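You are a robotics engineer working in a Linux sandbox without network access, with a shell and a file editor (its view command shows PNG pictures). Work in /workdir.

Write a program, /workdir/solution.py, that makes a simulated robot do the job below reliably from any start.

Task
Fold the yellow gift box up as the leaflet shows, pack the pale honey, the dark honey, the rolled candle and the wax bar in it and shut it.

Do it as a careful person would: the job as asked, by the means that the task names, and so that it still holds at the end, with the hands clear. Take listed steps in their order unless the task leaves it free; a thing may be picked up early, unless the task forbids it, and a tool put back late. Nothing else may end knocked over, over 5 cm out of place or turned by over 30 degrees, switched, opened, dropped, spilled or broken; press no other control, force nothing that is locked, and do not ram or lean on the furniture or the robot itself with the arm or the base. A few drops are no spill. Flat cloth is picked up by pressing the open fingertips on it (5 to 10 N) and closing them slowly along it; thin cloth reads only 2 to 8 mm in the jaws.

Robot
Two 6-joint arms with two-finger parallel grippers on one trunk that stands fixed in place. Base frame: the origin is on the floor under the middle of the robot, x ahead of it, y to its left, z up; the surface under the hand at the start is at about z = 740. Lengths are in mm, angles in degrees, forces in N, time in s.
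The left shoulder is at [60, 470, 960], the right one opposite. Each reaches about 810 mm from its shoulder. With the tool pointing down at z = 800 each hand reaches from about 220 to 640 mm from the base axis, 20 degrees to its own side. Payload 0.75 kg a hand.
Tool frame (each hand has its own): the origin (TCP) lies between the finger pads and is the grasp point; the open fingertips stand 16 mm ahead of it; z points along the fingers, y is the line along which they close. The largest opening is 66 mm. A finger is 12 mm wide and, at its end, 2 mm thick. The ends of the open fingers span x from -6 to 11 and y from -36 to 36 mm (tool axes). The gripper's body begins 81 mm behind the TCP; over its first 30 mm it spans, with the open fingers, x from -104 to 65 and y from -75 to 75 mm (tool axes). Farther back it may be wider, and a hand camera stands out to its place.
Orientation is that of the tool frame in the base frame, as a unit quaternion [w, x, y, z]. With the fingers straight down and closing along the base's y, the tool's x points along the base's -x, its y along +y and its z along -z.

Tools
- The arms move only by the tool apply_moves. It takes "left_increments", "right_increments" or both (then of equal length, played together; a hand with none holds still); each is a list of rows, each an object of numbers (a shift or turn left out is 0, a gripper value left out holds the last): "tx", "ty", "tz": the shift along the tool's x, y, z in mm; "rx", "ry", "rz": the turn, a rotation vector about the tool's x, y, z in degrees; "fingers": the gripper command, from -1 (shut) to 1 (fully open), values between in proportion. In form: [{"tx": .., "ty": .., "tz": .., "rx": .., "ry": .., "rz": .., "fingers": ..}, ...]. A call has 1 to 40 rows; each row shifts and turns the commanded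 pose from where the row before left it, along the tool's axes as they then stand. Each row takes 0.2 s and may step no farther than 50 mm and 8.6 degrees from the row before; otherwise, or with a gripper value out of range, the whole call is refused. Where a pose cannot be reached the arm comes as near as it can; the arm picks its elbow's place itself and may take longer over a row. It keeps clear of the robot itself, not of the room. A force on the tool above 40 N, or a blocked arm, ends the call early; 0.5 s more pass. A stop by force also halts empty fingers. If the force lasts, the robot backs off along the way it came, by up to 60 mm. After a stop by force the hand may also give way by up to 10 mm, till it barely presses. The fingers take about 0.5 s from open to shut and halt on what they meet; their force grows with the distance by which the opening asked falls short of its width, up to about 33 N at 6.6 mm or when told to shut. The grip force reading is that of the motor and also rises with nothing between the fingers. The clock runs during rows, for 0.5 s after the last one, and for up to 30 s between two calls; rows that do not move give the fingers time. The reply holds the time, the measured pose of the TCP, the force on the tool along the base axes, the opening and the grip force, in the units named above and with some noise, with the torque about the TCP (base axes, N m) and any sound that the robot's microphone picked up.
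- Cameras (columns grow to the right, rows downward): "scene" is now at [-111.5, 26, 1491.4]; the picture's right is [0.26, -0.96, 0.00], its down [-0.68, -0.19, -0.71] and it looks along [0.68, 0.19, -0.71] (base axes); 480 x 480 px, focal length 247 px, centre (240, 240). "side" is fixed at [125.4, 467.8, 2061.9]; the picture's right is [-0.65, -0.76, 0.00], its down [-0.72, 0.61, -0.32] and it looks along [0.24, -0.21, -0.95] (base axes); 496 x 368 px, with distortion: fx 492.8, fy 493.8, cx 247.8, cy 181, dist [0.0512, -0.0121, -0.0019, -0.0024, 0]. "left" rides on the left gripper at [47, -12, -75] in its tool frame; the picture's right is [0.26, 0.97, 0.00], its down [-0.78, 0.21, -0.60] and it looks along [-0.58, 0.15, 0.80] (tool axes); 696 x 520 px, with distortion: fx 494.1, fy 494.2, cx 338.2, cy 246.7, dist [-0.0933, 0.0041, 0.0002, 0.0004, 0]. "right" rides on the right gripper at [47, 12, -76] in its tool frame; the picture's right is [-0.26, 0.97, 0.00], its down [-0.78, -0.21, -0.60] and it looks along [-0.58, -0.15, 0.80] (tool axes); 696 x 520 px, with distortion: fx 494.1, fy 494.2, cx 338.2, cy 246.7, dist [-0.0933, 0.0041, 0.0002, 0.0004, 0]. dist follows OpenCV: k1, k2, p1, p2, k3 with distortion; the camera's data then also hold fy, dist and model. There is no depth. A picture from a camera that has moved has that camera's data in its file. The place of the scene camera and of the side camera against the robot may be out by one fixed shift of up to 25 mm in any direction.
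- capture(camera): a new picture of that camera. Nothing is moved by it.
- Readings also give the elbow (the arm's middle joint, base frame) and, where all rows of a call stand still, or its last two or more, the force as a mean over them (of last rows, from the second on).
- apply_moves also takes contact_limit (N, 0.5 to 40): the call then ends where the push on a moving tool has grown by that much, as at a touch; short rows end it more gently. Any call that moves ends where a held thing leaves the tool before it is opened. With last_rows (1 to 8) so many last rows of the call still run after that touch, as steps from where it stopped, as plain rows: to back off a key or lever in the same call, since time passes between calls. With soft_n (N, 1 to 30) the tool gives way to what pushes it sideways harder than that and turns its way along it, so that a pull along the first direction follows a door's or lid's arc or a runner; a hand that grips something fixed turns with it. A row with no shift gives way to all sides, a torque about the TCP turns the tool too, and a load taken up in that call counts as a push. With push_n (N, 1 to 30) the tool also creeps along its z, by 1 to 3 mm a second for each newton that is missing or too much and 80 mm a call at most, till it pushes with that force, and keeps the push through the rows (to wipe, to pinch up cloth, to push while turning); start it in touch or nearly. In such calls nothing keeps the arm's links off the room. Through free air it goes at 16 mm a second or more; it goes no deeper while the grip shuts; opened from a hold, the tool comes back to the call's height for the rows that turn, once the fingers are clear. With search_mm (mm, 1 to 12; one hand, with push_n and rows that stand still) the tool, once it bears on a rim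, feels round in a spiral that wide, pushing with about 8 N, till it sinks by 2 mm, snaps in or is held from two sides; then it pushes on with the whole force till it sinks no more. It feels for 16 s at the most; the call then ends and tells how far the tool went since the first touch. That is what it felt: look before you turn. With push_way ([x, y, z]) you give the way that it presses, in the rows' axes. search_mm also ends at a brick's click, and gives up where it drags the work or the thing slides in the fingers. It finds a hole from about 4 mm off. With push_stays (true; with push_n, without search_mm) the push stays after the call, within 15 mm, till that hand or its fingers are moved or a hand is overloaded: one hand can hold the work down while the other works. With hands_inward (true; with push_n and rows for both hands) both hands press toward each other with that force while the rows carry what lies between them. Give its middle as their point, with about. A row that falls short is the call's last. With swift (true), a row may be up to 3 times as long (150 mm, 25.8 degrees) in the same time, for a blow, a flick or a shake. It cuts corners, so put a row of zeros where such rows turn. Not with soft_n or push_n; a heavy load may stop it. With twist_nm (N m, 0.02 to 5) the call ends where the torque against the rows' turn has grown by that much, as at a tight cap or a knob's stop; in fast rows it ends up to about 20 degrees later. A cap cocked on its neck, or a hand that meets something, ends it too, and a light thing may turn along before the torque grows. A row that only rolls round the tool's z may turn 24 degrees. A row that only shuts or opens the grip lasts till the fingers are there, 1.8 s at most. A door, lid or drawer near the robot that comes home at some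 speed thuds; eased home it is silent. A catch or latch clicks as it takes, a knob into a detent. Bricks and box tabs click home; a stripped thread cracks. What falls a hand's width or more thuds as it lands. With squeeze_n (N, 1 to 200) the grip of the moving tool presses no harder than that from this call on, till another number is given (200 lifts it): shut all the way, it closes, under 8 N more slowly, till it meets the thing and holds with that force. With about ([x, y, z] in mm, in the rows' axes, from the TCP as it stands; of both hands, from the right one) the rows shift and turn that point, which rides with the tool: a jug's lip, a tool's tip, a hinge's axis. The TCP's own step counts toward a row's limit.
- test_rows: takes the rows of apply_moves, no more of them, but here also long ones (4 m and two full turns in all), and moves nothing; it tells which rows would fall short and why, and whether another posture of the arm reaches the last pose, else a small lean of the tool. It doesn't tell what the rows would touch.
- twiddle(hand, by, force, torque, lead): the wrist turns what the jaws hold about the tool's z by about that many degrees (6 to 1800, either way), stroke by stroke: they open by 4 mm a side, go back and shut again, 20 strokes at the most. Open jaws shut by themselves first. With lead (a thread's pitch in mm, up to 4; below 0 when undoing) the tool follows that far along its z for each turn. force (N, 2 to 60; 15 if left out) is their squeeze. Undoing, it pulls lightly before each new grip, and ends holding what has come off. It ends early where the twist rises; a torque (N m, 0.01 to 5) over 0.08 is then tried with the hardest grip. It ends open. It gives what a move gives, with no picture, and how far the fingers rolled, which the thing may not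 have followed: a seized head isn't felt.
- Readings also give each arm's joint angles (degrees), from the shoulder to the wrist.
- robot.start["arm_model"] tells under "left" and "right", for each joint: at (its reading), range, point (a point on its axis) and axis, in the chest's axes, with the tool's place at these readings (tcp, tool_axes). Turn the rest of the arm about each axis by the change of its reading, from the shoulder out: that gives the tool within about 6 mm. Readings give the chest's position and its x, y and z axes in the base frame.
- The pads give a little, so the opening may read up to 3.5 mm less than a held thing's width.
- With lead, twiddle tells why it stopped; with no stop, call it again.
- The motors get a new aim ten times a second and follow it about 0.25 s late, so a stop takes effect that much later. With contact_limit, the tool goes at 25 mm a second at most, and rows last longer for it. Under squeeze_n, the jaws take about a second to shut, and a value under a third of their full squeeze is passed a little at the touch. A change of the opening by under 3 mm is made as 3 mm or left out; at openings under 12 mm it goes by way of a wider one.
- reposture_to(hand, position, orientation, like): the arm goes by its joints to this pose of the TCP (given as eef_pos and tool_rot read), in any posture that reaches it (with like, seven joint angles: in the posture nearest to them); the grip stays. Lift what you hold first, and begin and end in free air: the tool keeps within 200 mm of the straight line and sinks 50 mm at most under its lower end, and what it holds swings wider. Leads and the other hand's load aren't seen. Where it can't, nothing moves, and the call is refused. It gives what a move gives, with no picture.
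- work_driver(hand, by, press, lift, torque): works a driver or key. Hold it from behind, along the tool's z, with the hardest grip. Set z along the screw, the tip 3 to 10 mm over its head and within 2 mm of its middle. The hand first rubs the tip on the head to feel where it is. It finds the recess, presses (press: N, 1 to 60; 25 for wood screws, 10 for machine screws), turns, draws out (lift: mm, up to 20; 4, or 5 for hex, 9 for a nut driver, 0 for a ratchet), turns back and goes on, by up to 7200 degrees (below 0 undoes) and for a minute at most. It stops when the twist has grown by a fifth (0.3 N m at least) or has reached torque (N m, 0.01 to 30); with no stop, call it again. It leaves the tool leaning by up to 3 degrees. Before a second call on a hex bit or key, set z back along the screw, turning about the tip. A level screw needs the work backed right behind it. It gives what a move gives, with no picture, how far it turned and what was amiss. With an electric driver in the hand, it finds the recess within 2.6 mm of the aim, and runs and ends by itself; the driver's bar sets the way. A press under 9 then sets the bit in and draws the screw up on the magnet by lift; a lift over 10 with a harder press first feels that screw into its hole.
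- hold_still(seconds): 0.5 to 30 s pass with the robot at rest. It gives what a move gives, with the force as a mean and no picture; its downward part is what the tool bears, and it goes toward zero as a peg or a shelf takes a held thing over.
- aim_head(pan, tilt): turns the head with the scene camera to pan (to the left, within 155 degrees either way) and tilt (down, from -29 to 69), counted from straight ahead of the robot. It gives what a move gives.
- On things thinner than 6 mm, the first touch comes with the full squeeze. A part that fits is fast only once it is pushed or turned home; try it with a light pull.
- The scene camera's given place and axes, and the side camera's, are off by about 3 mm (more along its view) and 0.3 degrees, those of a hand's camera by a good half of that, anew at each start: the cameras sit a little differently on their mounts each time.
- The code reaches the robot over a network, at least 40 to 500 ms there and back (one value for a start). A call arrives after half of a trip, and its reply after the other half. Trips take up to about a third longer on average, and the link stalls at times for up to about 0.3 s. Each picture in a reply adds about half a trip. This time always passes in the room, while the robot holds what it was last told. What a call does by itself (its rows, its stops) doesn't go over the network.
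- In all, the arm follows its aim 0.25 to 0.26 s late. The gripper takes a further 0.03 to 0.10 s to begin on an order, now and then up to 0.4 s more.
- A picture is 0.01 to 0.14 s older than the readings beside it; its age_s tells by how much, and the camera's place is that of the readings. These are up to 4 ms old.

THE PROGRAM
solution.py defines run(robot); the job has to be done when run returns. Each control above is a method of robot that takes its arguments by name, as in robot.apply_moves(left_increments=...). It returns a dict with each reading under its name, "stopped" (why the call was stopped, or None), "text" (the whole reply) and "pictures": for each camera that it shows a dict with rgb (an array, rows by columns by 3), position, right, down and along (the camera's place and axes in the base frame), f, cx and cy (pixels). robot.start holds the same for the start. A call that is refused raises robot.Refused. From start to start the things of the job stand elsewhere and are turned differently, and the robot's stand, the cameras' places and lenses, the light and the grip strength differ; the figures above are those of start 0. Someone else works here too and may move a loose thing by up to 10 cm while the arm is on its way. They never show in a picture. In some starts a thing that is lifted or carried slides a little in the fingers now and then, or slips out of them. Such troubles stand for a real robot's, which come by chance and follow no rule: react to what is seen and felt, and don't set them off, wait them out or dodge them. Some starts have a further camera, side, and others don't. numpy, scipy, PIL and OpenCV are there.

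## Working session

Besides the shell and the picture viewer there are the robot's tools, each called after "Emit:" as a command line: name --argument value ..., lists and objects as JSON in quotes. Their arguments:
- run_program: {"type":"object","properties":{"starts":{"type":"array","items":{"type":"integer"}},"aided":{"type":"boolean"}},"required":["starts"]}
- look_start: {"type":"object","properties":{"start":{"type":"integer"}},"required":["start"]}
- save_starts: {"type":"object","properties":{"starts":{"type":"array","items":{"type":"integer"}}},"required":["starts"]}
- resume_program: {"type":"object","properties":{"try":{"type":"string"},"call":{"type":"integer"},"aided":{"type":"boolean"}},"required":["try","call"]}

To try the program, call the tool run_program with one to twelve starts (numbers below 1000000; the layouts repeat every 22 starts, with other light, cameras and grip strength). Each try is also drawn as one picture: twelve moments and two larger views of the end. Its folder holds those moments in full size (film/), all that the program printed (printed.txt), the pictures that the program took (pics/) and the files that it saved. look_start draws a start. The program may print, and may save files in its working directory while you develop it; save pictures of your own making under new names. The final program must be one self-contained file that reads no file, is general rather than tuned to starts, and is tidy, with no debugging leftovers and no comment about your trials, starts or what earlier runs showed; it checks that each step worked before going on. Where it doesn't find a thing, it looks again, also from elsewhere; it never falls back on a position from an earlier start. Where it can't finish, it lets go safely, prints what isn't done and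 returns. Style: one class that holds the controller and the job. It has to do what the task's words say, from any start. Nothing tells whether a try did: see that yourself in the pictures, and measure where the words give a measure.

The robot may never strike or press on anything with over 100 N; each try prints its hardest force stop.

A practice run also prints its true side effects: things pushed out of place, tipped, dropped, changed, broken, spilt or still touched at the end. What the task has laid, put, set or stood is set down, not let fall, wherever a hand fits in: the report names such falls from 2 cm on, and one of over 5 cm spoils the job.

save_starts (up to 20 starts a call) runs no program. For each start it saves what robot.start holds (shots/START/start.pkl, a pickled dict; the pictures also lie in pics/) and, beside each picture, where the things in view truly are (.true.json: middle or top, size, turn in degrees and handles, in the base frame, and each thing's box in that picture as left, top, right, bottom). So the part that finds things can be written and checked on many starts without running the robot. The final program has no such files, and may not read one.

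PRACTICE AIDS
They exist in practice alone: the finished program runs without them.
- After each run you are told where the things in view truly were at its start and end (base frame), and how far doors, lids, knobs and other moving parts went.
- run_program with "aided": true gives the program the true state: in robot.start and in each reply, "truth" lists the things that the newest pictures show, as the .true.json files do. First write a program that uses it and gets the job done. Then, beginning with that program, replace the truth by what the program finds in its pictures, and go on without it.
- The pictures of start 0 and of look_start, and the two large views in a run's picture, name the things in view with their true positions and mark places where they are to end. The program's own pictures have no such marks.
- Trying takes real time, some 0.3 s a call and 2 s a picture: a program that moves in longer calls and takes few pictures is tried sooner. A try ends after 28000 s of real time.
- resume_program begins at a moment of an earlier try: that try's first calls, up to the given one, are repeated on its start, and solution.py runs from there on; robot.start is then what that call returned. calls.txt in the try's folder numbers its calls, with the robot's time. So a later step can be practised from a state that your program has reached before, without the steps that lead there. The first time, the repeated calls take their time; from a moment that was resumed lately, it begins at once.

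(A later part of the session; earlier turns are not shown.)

```bash
cd /workdir && cat src/5_motion.py
```

```text
ATTEMPTS = 5
# What a step raises when it fails, or when a picture makes no sense.
TROUBLE = RuntimeError, ValueError, cv2.error


class GiftBoxJob:
    """Controls the arms and does the job. Poses and pushes are given in the box frame."""

    def __init__(self, robot):
        self.robot, self.reply = robot, robot.start
        self.left, self.right = self.make_arm("left", -1), self.make_arm("right", 1)
        self.arm = self.left
        self.state = dict.fromkeys(STATE, 0.)
        self.changes, self.locked = {}, set()
        self.room = SimpleNamespace(leaflet=None, table=None, board=None, goods={})
        self.clicked, self.holding = False, None

    # ------------------------------------------------------------ moving an arm

    def make_arm(self, name, sign):
        model = self.reply["arm_model"][name]
        tcp = self.read_tcp(name)
        arm = SimpleNamespace(
            name=name, sign=sign, limits=np.array(model["range"])[MOVING_JOINTS],
            shoulder=np.add(self.reply["chest position"], model["point"][1]), errors=np.zeros(len(ERROR_SPREAD)),
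            mount=invert(tcp) @ camera_pose(self.reply["pictures"][name]), command=tcp, in_step=False, fingers=1.,
            bias=np.zeros(6), heading=np.zeros(6), took=None)
        arm.q = self.read_joints(arm)
        return arm

    def read_tcp(self, name):
        return frame(Rotation.from_quat(np.roll(self.reply[name + "_tool_rot"], -1)).as_matrix(), self.reply[name + "_eef_pos"])

    def read_joints(self, arm):
        return nearest_joints(arm, self.read_tcp(arm.name), np.array(self.reply[arm.name + "_joint angles"])[MOVING_JOINTS])

    @contextmanager
    def using(self, arm):
        self.arm, before = arm, self.arm
        try:
            yield
        finally:
            self.arm = before

    @property
    def place(self):
        return np.array([self.state[key] for key in STATE[:3]])

    @property
    def box(self):
        return on_table(self.place)

    @property
    def expected(self):
        return {**self.state, **self.changes}

    @property
    def headroom(self):
        """The height above which the hand is clear of the box and the goods."""
        return max(90, box_corners(self.expected)[:, 2].max() + 22, box_corners(self.state)[:, 2].max() + 22)

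    @property
    def width(self):
        return self.reply[self.arm.name + "_gripper_width"]

    @property
    def load(self):
        return self.reply[self.arm.name + "_force"][2]

    def reached(self):
        return invert(self.box) @ tip_at(self.arm, self.read_joints(self.arm))

    def aimed(self):
        return invert(self.box) @ tip_at(self.arm, self.arm.q)

    def call(self, control, **arguments):
        """Runs a control with the present arm. Any stop is trouble, unless card has only slid between the fingers."""
        arm = self.arm
        try:
            self.reply = getattr(self.robot, control)(**arguments)
        except self.robot.Refused as refusal:
            raise RuntimeError(f"{control} was refused: {refusal}") from refusal
        self.clicked |= "click" in self.reply["text"]
        if self.reply["stopped"] or "out of reach" in self.reply["text"]:
            arm.q, arm.command, arm.in_step = self.read_joints(arm), self.read_tcp(arm.name), False
            arm.bias = SAG * weight_torques(arm, arm.q)
            reason = self.reply["stopped"] or "a pose was out of reach"
            if "held thing" not in reason or self.width < 1 or arm.took:
                raise RuntimeError(reason)

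    def lead(self, q, push=None):
        """How far the joints have to be commanded beyond q to overcome weight and friction, and to push."""
        arm = self.arm
        torques = weight_torques(arm, q)
        extra = (FRICTION + LOAD_FRICTION * abs(torques)) * arm.heading + arm.bias
        if push is not None:
            levers = self.levers(q)
            give = levers * .0573 / STIFFNESS[:, None]
            extra = extra + give @ (self.box[:3, :3] @ push - np.linalg.solve(levers.T @ give, levers.T @ extra))
        return extra - SAG * torques

    def levers(self, q):
        """How far the fingertips move for a degree of each joint."""
        tcp, points, axes = chain(self.arm, q)
        return np.radians(np.cross(axes, (tcp @ TIP)[:3, 3] - points))

    def play(self, postures, width=None, push=None, late=False, **options):
        """One row for each posture. Widths are spread over the rows; `late` holds the quick fingers back by a row."""
        arm = self.arm
        fingers = np.full(len(postures), arm.fingers)
        if width is not None:
            widths = np.interp(np.linspace(0, 1, len(postures) + 1)[1:], np.linspace(0, 1, np.size(width)), np.ravel(width))
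            fingers = np.clip(widths / 33 - 1, -1, 1)
        if late:
            postures, fingers = [*postures, postures[-1]], np.r_[arm.fingers, fingers]
        rows, origins = [], []
        previous = self.read_joints(arm) if push is None else arm.q
        for number, (q, opening) in enumerate(zip(postures, fingers)):
            arm.heading = np.clip(arm.heading + (q - previous) / (.06 if push is None else .4), -1, 1)
            start, goal = arm.command, chain(arm, q + self.lead(q, push))[0]
            offset, rotation = difference(start, goal)
            for part in np.linspace(0, 1, int(max(norm(offset) / 49, norm(rotation) / 8.5)) + 2)[1:]:
                command = blend(start, goal, part)
                values = np.hstack([*difference(arm.command, command), opening]).tolist()
                rows.append(dict(zip(("tx", "ty", "tz", "rx", "ry", "rz", "fingers"), values)))
                origins.append(number)
                arm.command = command
            arm.q, arm.fingers, previous = q, opening, q
        for first in range(0, len(rows), 40):
            self.call("apply_moves", **{arm.name + "_increments": rows[first:first + 40]}, **options)
            if self.reply["stopped"]:
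                row = re.search(r"row (\d+)", self.reply["stopped"])
                rest = origins[:first + (int(row[1]) if row else 40)][-1]
                return self.play(postures[rest:], 33 * (1 + np.r_[0, fingers[rest:]]), push, **options)

    def postures(self, poses, step=25, angle=5.5, q=None):
        """Postures along straight lines through the poses."""
        q = self.arm.q if q is None else q
        start, found = tip_at(self.arm, q), []
        for goal in self.box @ np.reshape(poses, (-1, 4, 4)):
            offset, rotation = difference(start, goal)
            count = max(1, int(np.ceil(max(norm(offset) / step, norm(rotation) / angle) - 1e-3)))
            for part in np.linspace(0, 1, count + 1)[1:]:
                target = posture_for(self.arm, blend(start, goal, part), q)
                found.extend(np.linspace(q, target, int(abs(target - q).max() / (1.6 * angle)) + 2)[1:])
                q = target
            start = goal
        return found

    def go(self, poses, width=None, step=25, angle=5.5, **options):
        self.play(self.postures(poses, step, angle), width, **options)

    def settle(self):
        """Takes out what friction has left between the hand and its aim, in free air."""
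        arm = self.arm
        for _ in range(2):
            if norm((self.reached() - self.aimed())[:3, 3]) > 1.2:
                miss = arm.q - self.read_joints(arm)
                arm.bias = arm.bias + .8 * miss * (miss * arm.heading > 0)
                self.play([arm.q])
        arm.bias = arm.bias / 2

    def press(self, force):
        self.arm.heading[1:3] = np.clip(-force * .0573 * self.levers(self.arm.q)[1:3, 2], -1, 1)
        self.play([self.arm.q] * 2, push=-force * Z)

    def bear_down(self, least):
        """Presses harder and harder until the readings show this force."""
        for force in range(least + 2, least + 27, 6):
            self.press(force)
            if self.load > least:
                break

    def grip(self, width, squeeze=200):
        self.arm.fingers = float(np.clip(width / 33 - 1, -1, 1))
        self.call("apply_moves", **{self.arm.name + "_increments": [{"fingers": self.arm.fingers}]}, squeeze_n=squeeze)

    def pinch(self):
        self.grip(0)
        if not 1 < self.width < 5:
            raise RuntimeError(f"the fingers hold {self.width} mm instead of the card")

    def wait(self, seconds):
        self.call("hold_still", seconds=seconds)

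    def reposture(self, q):
        """Goes by the joints; this alone can bend the wrist the other way, and it brings the command back in step."""
        arm = self.arm
        target = q - SAG * weight_torques(arm, q)
        tcp = chain(arm, target)[0]
        self.call("reposture_to", hand=arm.name, position=tcp[:3, 3].tolist(), like=np.insert(target, 2, 0).tolist(),
                  orientation=np.roll(Rotation.from_matrix(tcp[:3, :3]).as_quat(), 1).tolist())
        arm.q, arm.command, arm.in_step, arm.bias, arm.heading = q, tcp, True, np.zeros(6), np.zeros(6)

    def column(self, q, height):
        """Postures up from q until all of the hand is above a height, as straight as the arm's reach and joints allow."""
        arm, found = self.arm, [q]
        pose = tip_at(arm, q)
        rise = max(0, TABLE_Z + height - apply(pose, HAND_CORNERS)[:, 2].min())
        for z in np.linspace(0, rise, int(np.ceil(rise / 36)) + 1)[1:]:
            wrist = chain(arm, found[0])[1][4] + z * Z - arm.shoulder
            q = posture_for(arm, shift(*z * Z - unit(wrist) * max(0, norm(wrist) - 599)) @ pose, q)
            found.append(np.clip(q, arm.limits[:, 0] + 6, arm.limits[:, 1] - 6))
        return found

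    def arc(self, start, goal):
        """Postures evenly between two, as few as the rows allow."""
        poses = [chain(self.arm, q)[0] for q in np.linspace(start, goal, 9)]
        size = max(max(norm(offset) / 42, norm(rotation) / 7.5) for offset, rotation in map(difference, poses, poses[1:]))
        return list(np.linspace(start, goal, int(max(8 * size, abs(goal - start).max() / 12)) + 2)[1:])

    def travel(self, q, width=None):
        """Up, over the box and down to a posture."""
        arm = self.arm
        line = np.linspace(tip_at(arm, arm.q)[:2, 3], tip_at(arm, q)[:2, 3], 9)
        height = self.headroom if norm(line - self.place[:2]).min() < 260 else 90
        by_joints = q[4] * arm.q[4] < 0 or not arm.in_step
        for extra in range(45 * by_joints, 106, 15):
            up, down = self.column(arm.q, height + extra), self.column(q, height + extra)[::-1]
            over = self.arc(up[-1], down[0])
            if min(apply(tip_at(arm, p), HAND_CORNERS)[:, 2].min() for p in over) > TABLE_Z + height - 8:
                break
        held = 33 * (arm.fingers + 1)
        width = held if width is None else width
        if by_joints:
            self.play(up)
            self.reposture(down[0])
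            up = over = []
        if len(down) > 1:
            down.insert(-1, .3 * down[-2] + .7 * down[-1])
        self.play(up[1:] + over + down, [held] * max(len(up), 1) + [width] * len(over + down))

    def choose(self, *paths, bends=(1, -1)):
        """The number of the path that leaves the joints most leeway, and the posture in which to begin it."""
        options = [(*leeway(self.arm, self.box @ np.array(path), bend), number)
                   for number, path in enumerate(paths) for bend in bends]
        spare, q, number = max(options, key=lambda option: option[0] - .02 * abs(option[1][3]))
        if spare < 1:
            raise RuntimeError("the arm can't reach the work")
        return number, q

    def approach(self, path, width, lead_in=()):
        """Travels to a path's beginning, by way of some poses before it."""
        self.travel(self.choose([*lead_in, *path])[1], width)
        if len(lead_in):
            self.go([*lead_in[1:], path[0]])
        self.settle()

    def park(self):
        arm = self.arm
        spot = arm.shoulder * (1, 1, 0) + (300, 40, TABLE_Z + 300)
        self.travel(posture_for(arm, hand_pose(spot), RESTING), 66)

    # ------------------------------------------------------------ looking

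    def capture(self, camera):
        self.reply = {**self.reply, **self.robot.capture(camera=camera)}
        return self.reply["pictures"][camera]

    def snapshot(self):
        return make_view(self.capture(self.arm.name), self.arm, self.read_joints(self.arm))

    def photograph(self, target, distance, swivel=0, tilt=0, lean=0):
        """A hand camera's view of a point of the base frame, from the side of the shoulder swivelled by an angle."""
        arm = self.arm
        bearing = turn(Z, atan2(*(target - arm.shoulder)[1::-1]))
        camera = invert(TIP) @ arm.mount
        height = self.headroom if norm(target[:2] - self.place[:2]) < 200 else 90
        for more, back in lattice((0, -10, 10, -20, 20, 30, 40), range(0, 200, 20)):
            pose = bearing @ turn(X, tilt) @ turn(Y, -lean - more) @ turn(Z, swivel + 15 * arm.sign) @ hand_pose(0 * X)
            pose[:3, 3] = target - apply(pose @ camera, unit((0, -.2, 1)) * (distance + back))
            (spare, q), corners = leeway(arm, pose[None], 1), apply(pose, HAND_CORNERS)
            if spare > 5 and corners[:, 2].min() > TABLE_Z + height and clearance(self.room, corners).min() > 25:
                self.travel(q, 66)
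                return self.snapshot()
        raise RuntimeError("the arm can't bring its camera to the work")

    def calibrate(self, shots):
        """Learns how far the arm's readings are off, from views of the flat blank in different postures."""
        arm = self.arm
        views, spread = [], LOOSE if arm is self.left else {}
        for x, y, *viewpoint in shots:
            view = self.photograph(apply(self.box, (x, y, 0)), *viewpoint)
            rough = overlay([view], self.state)
            refine([view], rough, rough, LOOSE, (24, 14, 8, 5, 3, 3), jitter=20)
            count, share = support([view])
            if count > 80 and share > .8:
                view.jitter = np.zeros(6)
                mount_camera(view)
                views.append(view)
                for tolerance in (60, 20, 6, 2, 1, 1):
                    self.state = adjust(views, self.state, self.state, spread, tolerance, .5, calibrate=True)
        if len(views) < .6 * len(shots):
            raise RuntimeError(f"the {arm.name} hand's camera doesn't see the flat box")

    def search(self, find, enough, what):
        """Looks round with the head until a thing is found; gives its place and the view."""
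        for pan, tilt in (15, 45), (-12, 52), (35, 52), (10, 66), (10, 30):
            self.call("aim_head", pan=pan, tilt=tilt)
            view = make_view(self.capture("scene"))
            place, score = find(view)
            if score > enough:
                return place, view
        raise RuntimeError(f"{what} isn't seen")

    def survey(self):
        """Finds the blank, the leaflet, the table and the board, and calibrates both arms."""
        room = self.room
        for arm in self.right, self.left:
            with self.using(arm):
                self.park()
        blank, view = self.search(find_blank, .6, "the flat box")
        self.state.update(zip(STATE, blank))
        room.table = find_table(view, blank[:2])
        room.leaflet = self.search(find_leaflet, .4, "the leaflet")[0]
        room.board = self.search(find_board, .1, "the board with the goods")[0]
        self.calibrate([(60, 0, 430), (20, 0, 300, 75), (0, 30, 240, 40, -30), (130, 0, 250, 0, 0, -15), (0, -30, 240, -40, 30),
                        (20, 0, 300, -75), (40, 0, 260, -140, 0, 20)])
        head_error = (self.place - blank) * (1, 1, 0)
        room.leaflet, room.board = room.leaflet + head_error, room.board + head_error
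        room.table[:, 2] -= room.table[:, :2] @ head_error[:2]
        self.park()
        with self.using(self.right):
            self.calibrate([(30, -60, 420), (0, -120, 300, 45, -15), (60, -120, 300, -45, 15)])
            self.look_at_goods(list(GOODS), room.board)
            self.park()

    def look(self):
        """Finds the box again and measures its creases, from more sides if those that were worked on don't show well.

        A thing that was let go between the box's walls is packed, and is no longer among the goods in the room.
        """
        middles = [apply(folded(crease, self.expected), PANELS[crease].corners).mean(0) for crease in self.changes]
        target = apply(self.box, np.mean(middles or [0 * X], 0) * (.3, .8, .5) - 12 * X)
        views = []
        for viewpoint in (410,), (400, 35, -20), (400, -35, 20), (540,):
            views.append(self.photograph(target, *viewpoint))
            state, lead = fit_box(views, self.state, self.changes, self.locked)
            count, share = support(views)
            if count > 50 and share > .45 and lead > 3:
                self.state, self.changes = state, {}
                self.room.goods = {name: place for name, place in self.room.goods.items()
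                                   if (abs(apply(invert(self.box), place[:3])[:2]) > (45, 72)).any()}
                return
        raise RuntimeError("the box isn't seen as it should be")

    def look_at_goods(self, wanted, near):
        """Finds the things round a place, from two sides, and from farther off if a wanted one isn't there."""
        goods = self.room.goods
        for distance, swivel in (250 + 35 * len(wanted), 45), (450, 25), (450, 70):
            views = [self.photograph(np.r_[near[:2], TABLE_Z + 30], distance, way * swivel) for way in (1, -1)]
            others = [name for name in goods if name not in wanted]
            found = find_goods(views, wanted + [name for name in others if clear_views(views, name, goods[name])], near)
            goods.update(found)
            if len(found) == len(GOODS):
                self.room.board = board_under(found, self.room.board)
            if len(wanted) == 1 and wanted[0] not in [*found, "wax bar"]:
                for view in views:
                    blot_out(view, self.state, self.room, others)
                found = find_lying(views, wanted[0], near)
                goods.update(found)
            if set(wanted) <= set(found):
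                return
        raise RuntimeError("not seen: " + ", ".join(set(wanted) - set(found)))
```

```bash
cd /workdir && cat src/3_vision.py; ls; cat mk keep sm lg
```

```text
# ---------------------------------------------------------------- seeing the box

# What the open fingers hide from the left hand's camera, as directions in that camera's frame.
FINGER_SHADOWS = [[(.5, .8), (.31, -.05), (.35, -.14), (1., .18), (1., .8)],
                  [(-.8, .8), (-.32, -.2), (-.32, -.31), (-1., -.3), (-1., .8)]]
WARM_GREY = np.float32([1.02, 1, .95])
JITTER_SPREAD = np.r_[[.7] * 3, [.15] * 3]
LOOSE = {"x": 50, "y": 50, "yaw": 20}


def project(view, points):
    """The pixels at which points of the base frame appear."""
    x, y, z = np.moveaxis(apply(invert(view.camera), points), -1, 0)
    x, y = x / np.maximum(z, 1), y / np.maximum(z, 1)
    k1, k2, p1, p2, k3 = view.distortion
    r = np.minimum(x * x + y * y, 2)
    gain = 1 + k1 * r + k2 * r ** 2 + k3 * r ** 3
    bent = [x * gain + 2 * p1 * x * y + p2 * (r + 2 * x * x), y * gain + p1 * (r + 2 * y * y) + 2 * p2 * x * y]
    return np.clip(np.stack(bent, -1) * view.focal + view.centre, -3000, 3000)


def sample(image, pixels):
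    """The image's values between its pixels; 0 outside it."""
    rows = pixels.astype(np.float32).reshape(-1, pixels.shape[-2], 2)
    return cv2.remap(image, rows, None, cv2.INTER_LINEAR).reshape(pixels.shape[:-1] + image.shape[2:])


def camera_pose(picture):
    axes = np.array([picture["right"], picture["down"], picture["along"]]).T
    return frame(Rotation.from_matrix(axes).as_matrix(), picture["position"])


def make_view(picture, arm=None, q=None):
    """A picture with its camera, how yellow it is, and where it shows card (1), none (-1) or only the robot (0).

    Its `gold` is its yellow tint together with the white gleams on the jars' lids.
    """
    rgb = picture["rgb"].astype(np.float32)
    cast = np.median(np.vstack([rgb[(rgb.min(2) > .6 * rgb.max(2)) & (rgb.max(2) > 90)], np.ones((500, 3), np.float32)]), 0)
    rgb *= cast[1] / cast * WARM_GREY
    yellow = np.maximum(np.minimum(rgb[..., 0], 1.15 * rgb[..., 1]) - rgb[..., 2], 0)
    view = SimpleNamespace(
        rgb=rgb, yellow=cv2.GaussianBlur(yellow, (0, 0), .8), camera=camera_pose(picture), arm=arm, q=q,
        focal=np.array([picture["f"], picture.get("fy", picture["f"])]), centre=np.array([picture["cx"], picture["cy"]]),
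        distortion=np.array(picture.get("dist", [0] * 5), float), jitter=np.zeros(6))
    hidden = np.zeros(yellow.shape, np.uint8)
    if arm is None:
        hidden[rgb.max(2) < 85] = 1
    else:
        for shadow in FINGER_SHADOWS:
            points = 100 * np.c_[np.array(shadow) * (-arm.sign, 1), np.ones(len(shadow))]
            cv2.fillPoly(hidden, [project(view, apply(view.camera, points)).astype(np.int32)], 1)
        mount_camera(view)
        deck = lattice(range(0, 186, 5), range(-100, 700, 5), [TABLE_Z + 93])
        for spot, depth in zip(project(view, deck).astype(int).tolist(), apply(invert(view.camera), deck)[:, 2]):
            cv2.circle(hidden, spot, int(2000 / max(depth, 50)), 1, -1)
        hidden = cv2.dilate(hidden, np.ones((25, 25), np.uint8))
    hidden[:4] = hidden[-4:] = hidden[:, :4] = hidden[:, -4:] = 1
    view.open = 1 - hidden.astype(np.float32)
    view.tint, view.colour = yellow / (rgb.max(2) + 30), (rgb[..., 0] - rgb[..., 2]) / np.minimum(rgb.max(2) + 30, 140)
    white = (picture["rgb"][..., :2].min(2) > 244) | (rgb[..., 2] > .9 * rgb[..., 2].max())
    _, patches, sizes, _ = cv2.connectedComponentsWithStats(white.astype(np.uint8))
    view.gold = np.maximum(view.tint, np.float32(.55) * (sizes[patches, 4] < (.16 * picture["f"]) ** 2) * (arm is not None))
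    view.card = np.clip((view.tint - .37) / .1, -1, 1) * view.open
    return view


def mount_camera(view):
    errors = view.arm.errors
    mount = view.arm.mount @ nudge(errors[9:12] + view.jitter[:3], errors[12:] + view.jitter[3:])
    view.camera = tip_at(view.arm, view.q) @ invert(TIP) @ mount


def silhouette(view, poses, scale=1):
    corners = [apply(pose, panel.corners) for pose, panel in zip(poses, PANELS.values())]
    pixels = ((project(view, np.vstack(corners)) + .5) / scale - .5) * 8
    mask = np.zeros(np.array(view.card.shape) // scale, np.uint8)
    for outline in np.split(pixels.astype(np.int32), np.cumsum([len(c) for c in corners])[:-1]):
        cv2.fillConvexPoly(mask, outline, 1, shift=3)
    return mask


def climb(score, start, steps, rounds):
    """A pattern search for the nearest peak of a score; the steps are halved from round to round."""
    best, top = np.array(start, float), score(start)
    moves = np.array([way * move for way in (1., -1.) for move in np.diag(steps) if move.any()])
    for _ in range(rounds):
        improved = True
        while improved:
            improved = False
            for move in moves:
                value = score(best + move)
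                if value > top:
                    best, top, improved = best + move, value, True
        moves /= 2
    return best, top


def overlay(views, state):
    """The box moved on the table to where it best covers the yellow in the views."""
    shape = panel_poses(dict(state, x=0, y=0, yaw=0))
    small = [cv2.resize(view.card, None, fx=.25, fy=.25, interpolation=cv2.INTER_AREA) for view in views]

    def score(place):
        poses = on_table(place) @ shift(z=-TABLE_Z) @ shape
        return sum((card * silhouette(view, poses, 4)).sum() for view, card in zip(views, small))

    here = np.array([state[key] for key in STATE[:3]])
    elsewhere = sorted(here + lattice(range(-120, 121, 40), range(-120, 121, 40), (-25, 0, 25)), key=score)[-2:]
    peaks = [climb(score, start, (8, 8, 4), 4) for start in (here, *elsewhere)]
    place, _ = max(peaks, key=lambda peak: peak[1] - 2 * norm(peak[0] - here))
    return {**state, **dict(zip(STATE, place))}


def expected_edges(view, state):
    """The points at which the yellow should end in the view, each with the way in which it ends."""
    poses = panel_poses(state)
    eye = view.camera[:3, 3]
    axes, origins = poses[EDGE_PANEL, :3, :3], poses[EDGE_PANEL, :3, 3]
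    middle = np.einsum("nij,nj->ni", axes[..., :2], EDGES[:, 1:3]) + axes[..., 2] * CARD / 2 + origins
    outward = np.einsum("nij,nj->ni", axes[..., :2], EDGES[:, 3:5])
    facing = axes[..., 2] * np.sign(((eye - middle) * axes[..., 2]).sum(1))[:, None]
    near, far = middle + facing * CARD / 2, middle - facing * CARD / 2
    pixel, far_pixel, along, out = project(view, np.array([near, far, near + np.cross(facing, outward), near + outward]))
    normal = unit((along - pixel) @ [[0, -1], [1, 0]])
    normal *= np.sign(((out - pixel) * normal).sum(1))[:, None]
    band = ((far_pixel - pixel) * normal).sum(1)
    cover = silhouette(view, poses)
    backed = sample(cover, pixel + normal * (np.maximum(band, 0) + 3.5)[:, None]) > 0
    seen = sample(view.open, pixel) > .9
    for number, (pose, panel) in enumerate(zip(poses, PANELS.values())):
        start, stop = (apply(shift(z=-CARD / 2) @ invert(pose), points) for points in (eye, near))
        behind = np.flatnonzero(seen & (stop[:, 2] * start[2] < 0) & (EDGE_PANEL != number))
        crossing = start + (stop[behind] - start) * (start[2] / (start[2] - stop[behind, 2]))[:, None]
        seen[behind] = (crossing[:, :2] @ panel.outward.T > panel.reach + 2).any(1) | (norm(crossing - stop[behind]) < 3)
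    kind = EDGES[:, 5]
    front = seen & (~backed | (kind == 2) | (kind == 1) & (band > 1))
    rear = seen & backed & (kind == 1) & (band > 1.5)
    return SimpleNamespace(
        panel=np.r_[EDGE_PANEL[front], EDGE_PANEL[rear]], point=np.r_[near[front], far[rear]], poses=poses, cover=cover,
        pixel=np.r_[pixel[front], far_pixel[rear]], normal=np.r_[normal[front], -normal[rear]],
        weight=np.where(np.r_[kind[front], kind[rear]] > 0, 1, .3))


def edge_strength(view, edges, offsets):
    """How sharply (0 to 1) the yellow ends at these distances from each expected edge."""
    spots = edges.pixel[:, None] + edges.normal[:, None] * offsets[:, None]
    along = edges.normal[:, None] @ [[0, -1], [1, 0]]
    inside, outside = (sum(sample(view.yellow, spots + edges.normal[:, None] * step + along * slide)
                           for slide in (-2.5, 0, 2.5)) / 3 for step in (-1.2, 1.2))
    return np.maximum(inside - outside, 0) / 130 * (sample(view.open, spots) > .9)


def match_score(view, state):
    """Grows with each expected edge and face that shows, and falls with each that doesn't."""
    edges = expected_edges(view, state)
    if not len(edges.panel):
        return 0
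    strength = edge_strength(view, edges, np.arange(-2, 2.1)).max(1)
    return (edges.weight * (np.minimum(strength / .3, 1) - .45)).sum() + (view.card * edges.cover).sum() / 150


def match_edges(view, state, radius):
    """Notes in the view where each expected edge is really seen, within a radius in pixels."""
    view.edges = edges = expected_edges(view, state)
    edges.local = np.einsum("nji,nj->ni", edges.poses[edges.panel, :3, :3], edges.point - edges.poses[edges.panel, :3, 3])
    edges.found = np.zeros(len(edges.panel), bool)
    if len(edges.panel):
        offsets = np.arange(-radius, radius + .1, .5)
        strength = edge_strength(view, edges, offsets)
        best = (np.sqrt(strength) * (1 - .4 * (offsets / max(radius, 8)) ** 2)).argmax(1)
        edges.found = (strength[np.arange(len(best)), best] > .12) & (abs(offsets[best]) < radius)
        edges.pixel = edges.pixel + edges.normal * offsets[best, None]


def twist(axis, pivot=None):
    """The motion of a degree about an axis through a pivot or, without one, of a millimetre along it."""
    return np.r_[0, 0, 0, axis] if pivot is None else np.radians(np.r_[axis, np.cross(pivot, axis)])


def adjust(views, state, guess, spread, tolerance, jitter=1., calibrate=False):
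    """One robust Gauss-Newton step on the matched edges.

    It moves the box's state, held to a guess by its spread, each view's own jitter and, when calibrating, the
    errors of the arm that took the views.
    """
    arm, poses, count = views[0].arm, panel_poses(state), len(STATE)
    creases = [twist(pose[:3, :3] @ panel.axis, apply(pose, panel.pivot)) for pose, panel in zip(poses, PANELS.values())]
    scale = np.r_[[spread.get(key, 0) for key in STATE], ERROR_SPREAD * calibrate, np.tile(JITTER_SPREAD * jitter, len(views))]
    away = np.concatenate([[state[key] - guess[key] for key in STATE], arm.errors] + [view.jitter for view in views])
    matrix, pull = np.eye(len(scale)), -away * (scale > 0) / np.maximum(scale, 1e-9)
    for number, view in enumerate(views):
        edges, camera = view.edges, view.camera
        points = np.einsum("nij,nj->ni", poses[edges.panel, :3, :3], edges.local) + poses[edges.panel, :3, 3]
        misses = ((project(view, points + np.array([0 * X, X, Y, Z])[:, None]) - edges.pixel) * edges.normal).sum(2)
        edges.miss, slope = misses[0], (misses[1:] - misses[0]).T
        _, pivots, axes = chain(arm, view.q + arm.errors[:6])
        mount = [twist(axis) for axis in camera[:3, :3].T] + [twist(axis, camera[:3, 3]) for axis in camera[:3, :3].T]
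        body = [twist(axis, pivot) for axis, pivot in zip(axes, pivots)] + [twist(X), twist(Y), twist(Z)]
        lever = np.c_[np.cross(points, slope), slope]
        rows = np.zeros((len(points), len(scale)))
        rows[:, :count] = lever @ np.array([twist(X), twist(Y)] + creases).T * MOVED_BY[edges.panel]
        rows[:, count:count + 15] = -lever @ np.array(body + mount).T
        rows[:, count + 15 + 6 * number:count + 21 + 6 * number] = rows[:, count + 9:count + 15]
        rows *= scale
        weight = edges.found * edges.weight / (1 + (edges.miss / tolerance) ** 2) ** 2 / (2 * tolerance ** 2)
        matrix += rows.T @ (rows * weight[:, None])
        pull -= rows.T @ (weight * edges.miss)
    step = np.linalg.solve(matrix, pull) * scale
    arm.errors = arm.errors + step[count:count + 15]
    for view, change in zip(views, step[count + 15:].reshape(-1, 6)):
        view.jitter = view.jitter + change
        mount_camera(view)
    return {key: state[key] + change for key, change in zip(STATE, step)}


def refine(views, state, guess, spread, radii, jitter=1.):
    for radius in radii:
        for view in views:
            match_edges(view, state, radius)
        for _ in range(2):
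            state = adjust(views, state, guess, spread, radius / 2, jitter)
    return state


def fit_box(views, before, changes, locked):
    """The box's state in the views, after an attempt to bring some creases to the angles given in `changes`.

    It also gives the least lead in score that the angles found for those creases have over much different ones.
    """
    def score(option):
        return sum(match_score(view, option) for view in views)

    bent = [crease for crease in CREASES if crease in changes or before[crease] > 15 and crease not in locked]
    spread = {**dict.fromkeys(CREASES, 1.5), **dict.fromkeys(bent, 5), **dict.fromkeys(changes, 15), **LOOSE}
    options = []
    for part in (1, .5, 0) if changes else [0]:
        guess = {**before, **{crease: before[crease] + part * (angle - before[crease]) for crease, angle in changes.items()}}
        rough = overlay(views, guess)
        starts = [guess] + [dict(rough, x=rough["x"] + x, y=rough["y"] + y) for x, y in lattice((-18, -9, 0, 9), (-8, 0, 8))]
        options += [refine(views, start, guess, spread, (14, 8, 5), jitter=0) for start in starts]
    state, lead = max(options, key=score), np.inf
    for crease in bent:
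        aim = changes.get(crease, before[crease])
        angles = np.r_[state[crease], np.arange(max(min(before[crease], aim) - 20, -4), max(before[crease], aim) + 20, 2.)]
        doubts = np.minimum(abs(angles - aim) / 5, 2) if crease in changes else abs(angles - aim)
        scores = np.array([score({**state, crease: angle}) for angle in angles]) - doubts
        state[crease] = angles[scores.argmax()]
        if crease in changes:
            lead = min(lead, scores.max() - scores[abs(angles - state[crease]) > 18].max(initial=-np.inf))
    return refine(views, state, {**before, **{crease: state[crease] for crease in bent}}, spread, (6, 4, 3)), lead


def support(views):
    """How many of the expected edge points were seen in their place, and what share that is."""
    good = np.concatenate([view.edges.found & (abs(view.edges.miss) < 2) for view in views])
    return good.sum(), good.sum() / max(len(good), 1)


data
dry.py
dry2.txt
dryjob.txt
e1.py
e2.py
ed.py
final_118.py
full.txt
job.txt
keep
lay.py
ld.py
lg
lib0.py
lib1.py
lib2.py
lib3.py
man.py
man_old.py
mk
mk.sh
ov.py
p2.sh
pics
plot.py
poses.pkl
pr.sh
res.txt
runs
seg.py
shots
show.py
slip.txt
slipfull.txt
sm
solution.py
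src
src_105
src_106
src_108
src_109
src_112
src_114
src_115
src_117
src_118
src_120
st.py
start0
t.py
t1.py
t10.py
t11.py
t12.py
t13.py
t14.py
t15.py
t16.py
t17.py
t18.py
t2.py
t2_.py
t3.py
t4.py
t5.py
t6.py
t7.py
t8.py
t9.py
tb.py
tr
u1.py
u10.py
u11.py
u12.py
u13.py
u14.py
u15.py
u16.py
u2.py
u3.py
u4.py
u5.py
u6.py
u7.py
u8.py
u9.py
up.py
v
w1.py
w10.py
w11.py
w12.py
w2.py
w3.py
w4.py
w5.py
w6.py
w7.py
w8.py
w9.py
cd /workdir; cat src/[0-9]*.py src/truth.py src/dev.py - > solution.py; python3 -m pyflakes solution.py 2>/dev/null | grep -i undefined; python3 -c "import runpy; runpy.run_path('solution.py')"
for d in /workdir/runs/$1_*; do t=/workdir/data/$(basename $d); mkdir -p $t; cp -n $d/*.pkl $d/out.txt $t/; done
#!/bin/bash
# summary of runs: ./sm NNN [pattern]
for d in /workdir/runs/$1_*; do echo "== $(basename $d): $(grep '^#' $d/out.txt | tail -1)"; grep -E "${2:-FAIL|HALT}" $d/out.txt | sed 's/  */ /g' | cut -c1-${3:-150}; done
#!/bin/bash
# ./lg NNN start from to
awk -v a=$3 -v b=$4 '{if($1 ~ /^[0-9]+$/) n=$1; if(n>=a&&n<=b) print}' /workdir/data/$1_start$2/out.txt | grep -vE "^[0-9]+ (${5:-travel|reposture})" | sed 's/  */ /g; s/\[ /[/g; s/stopped in //; s/; the commanded pose is now the [a-z]*//' | cut -c1-150
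```

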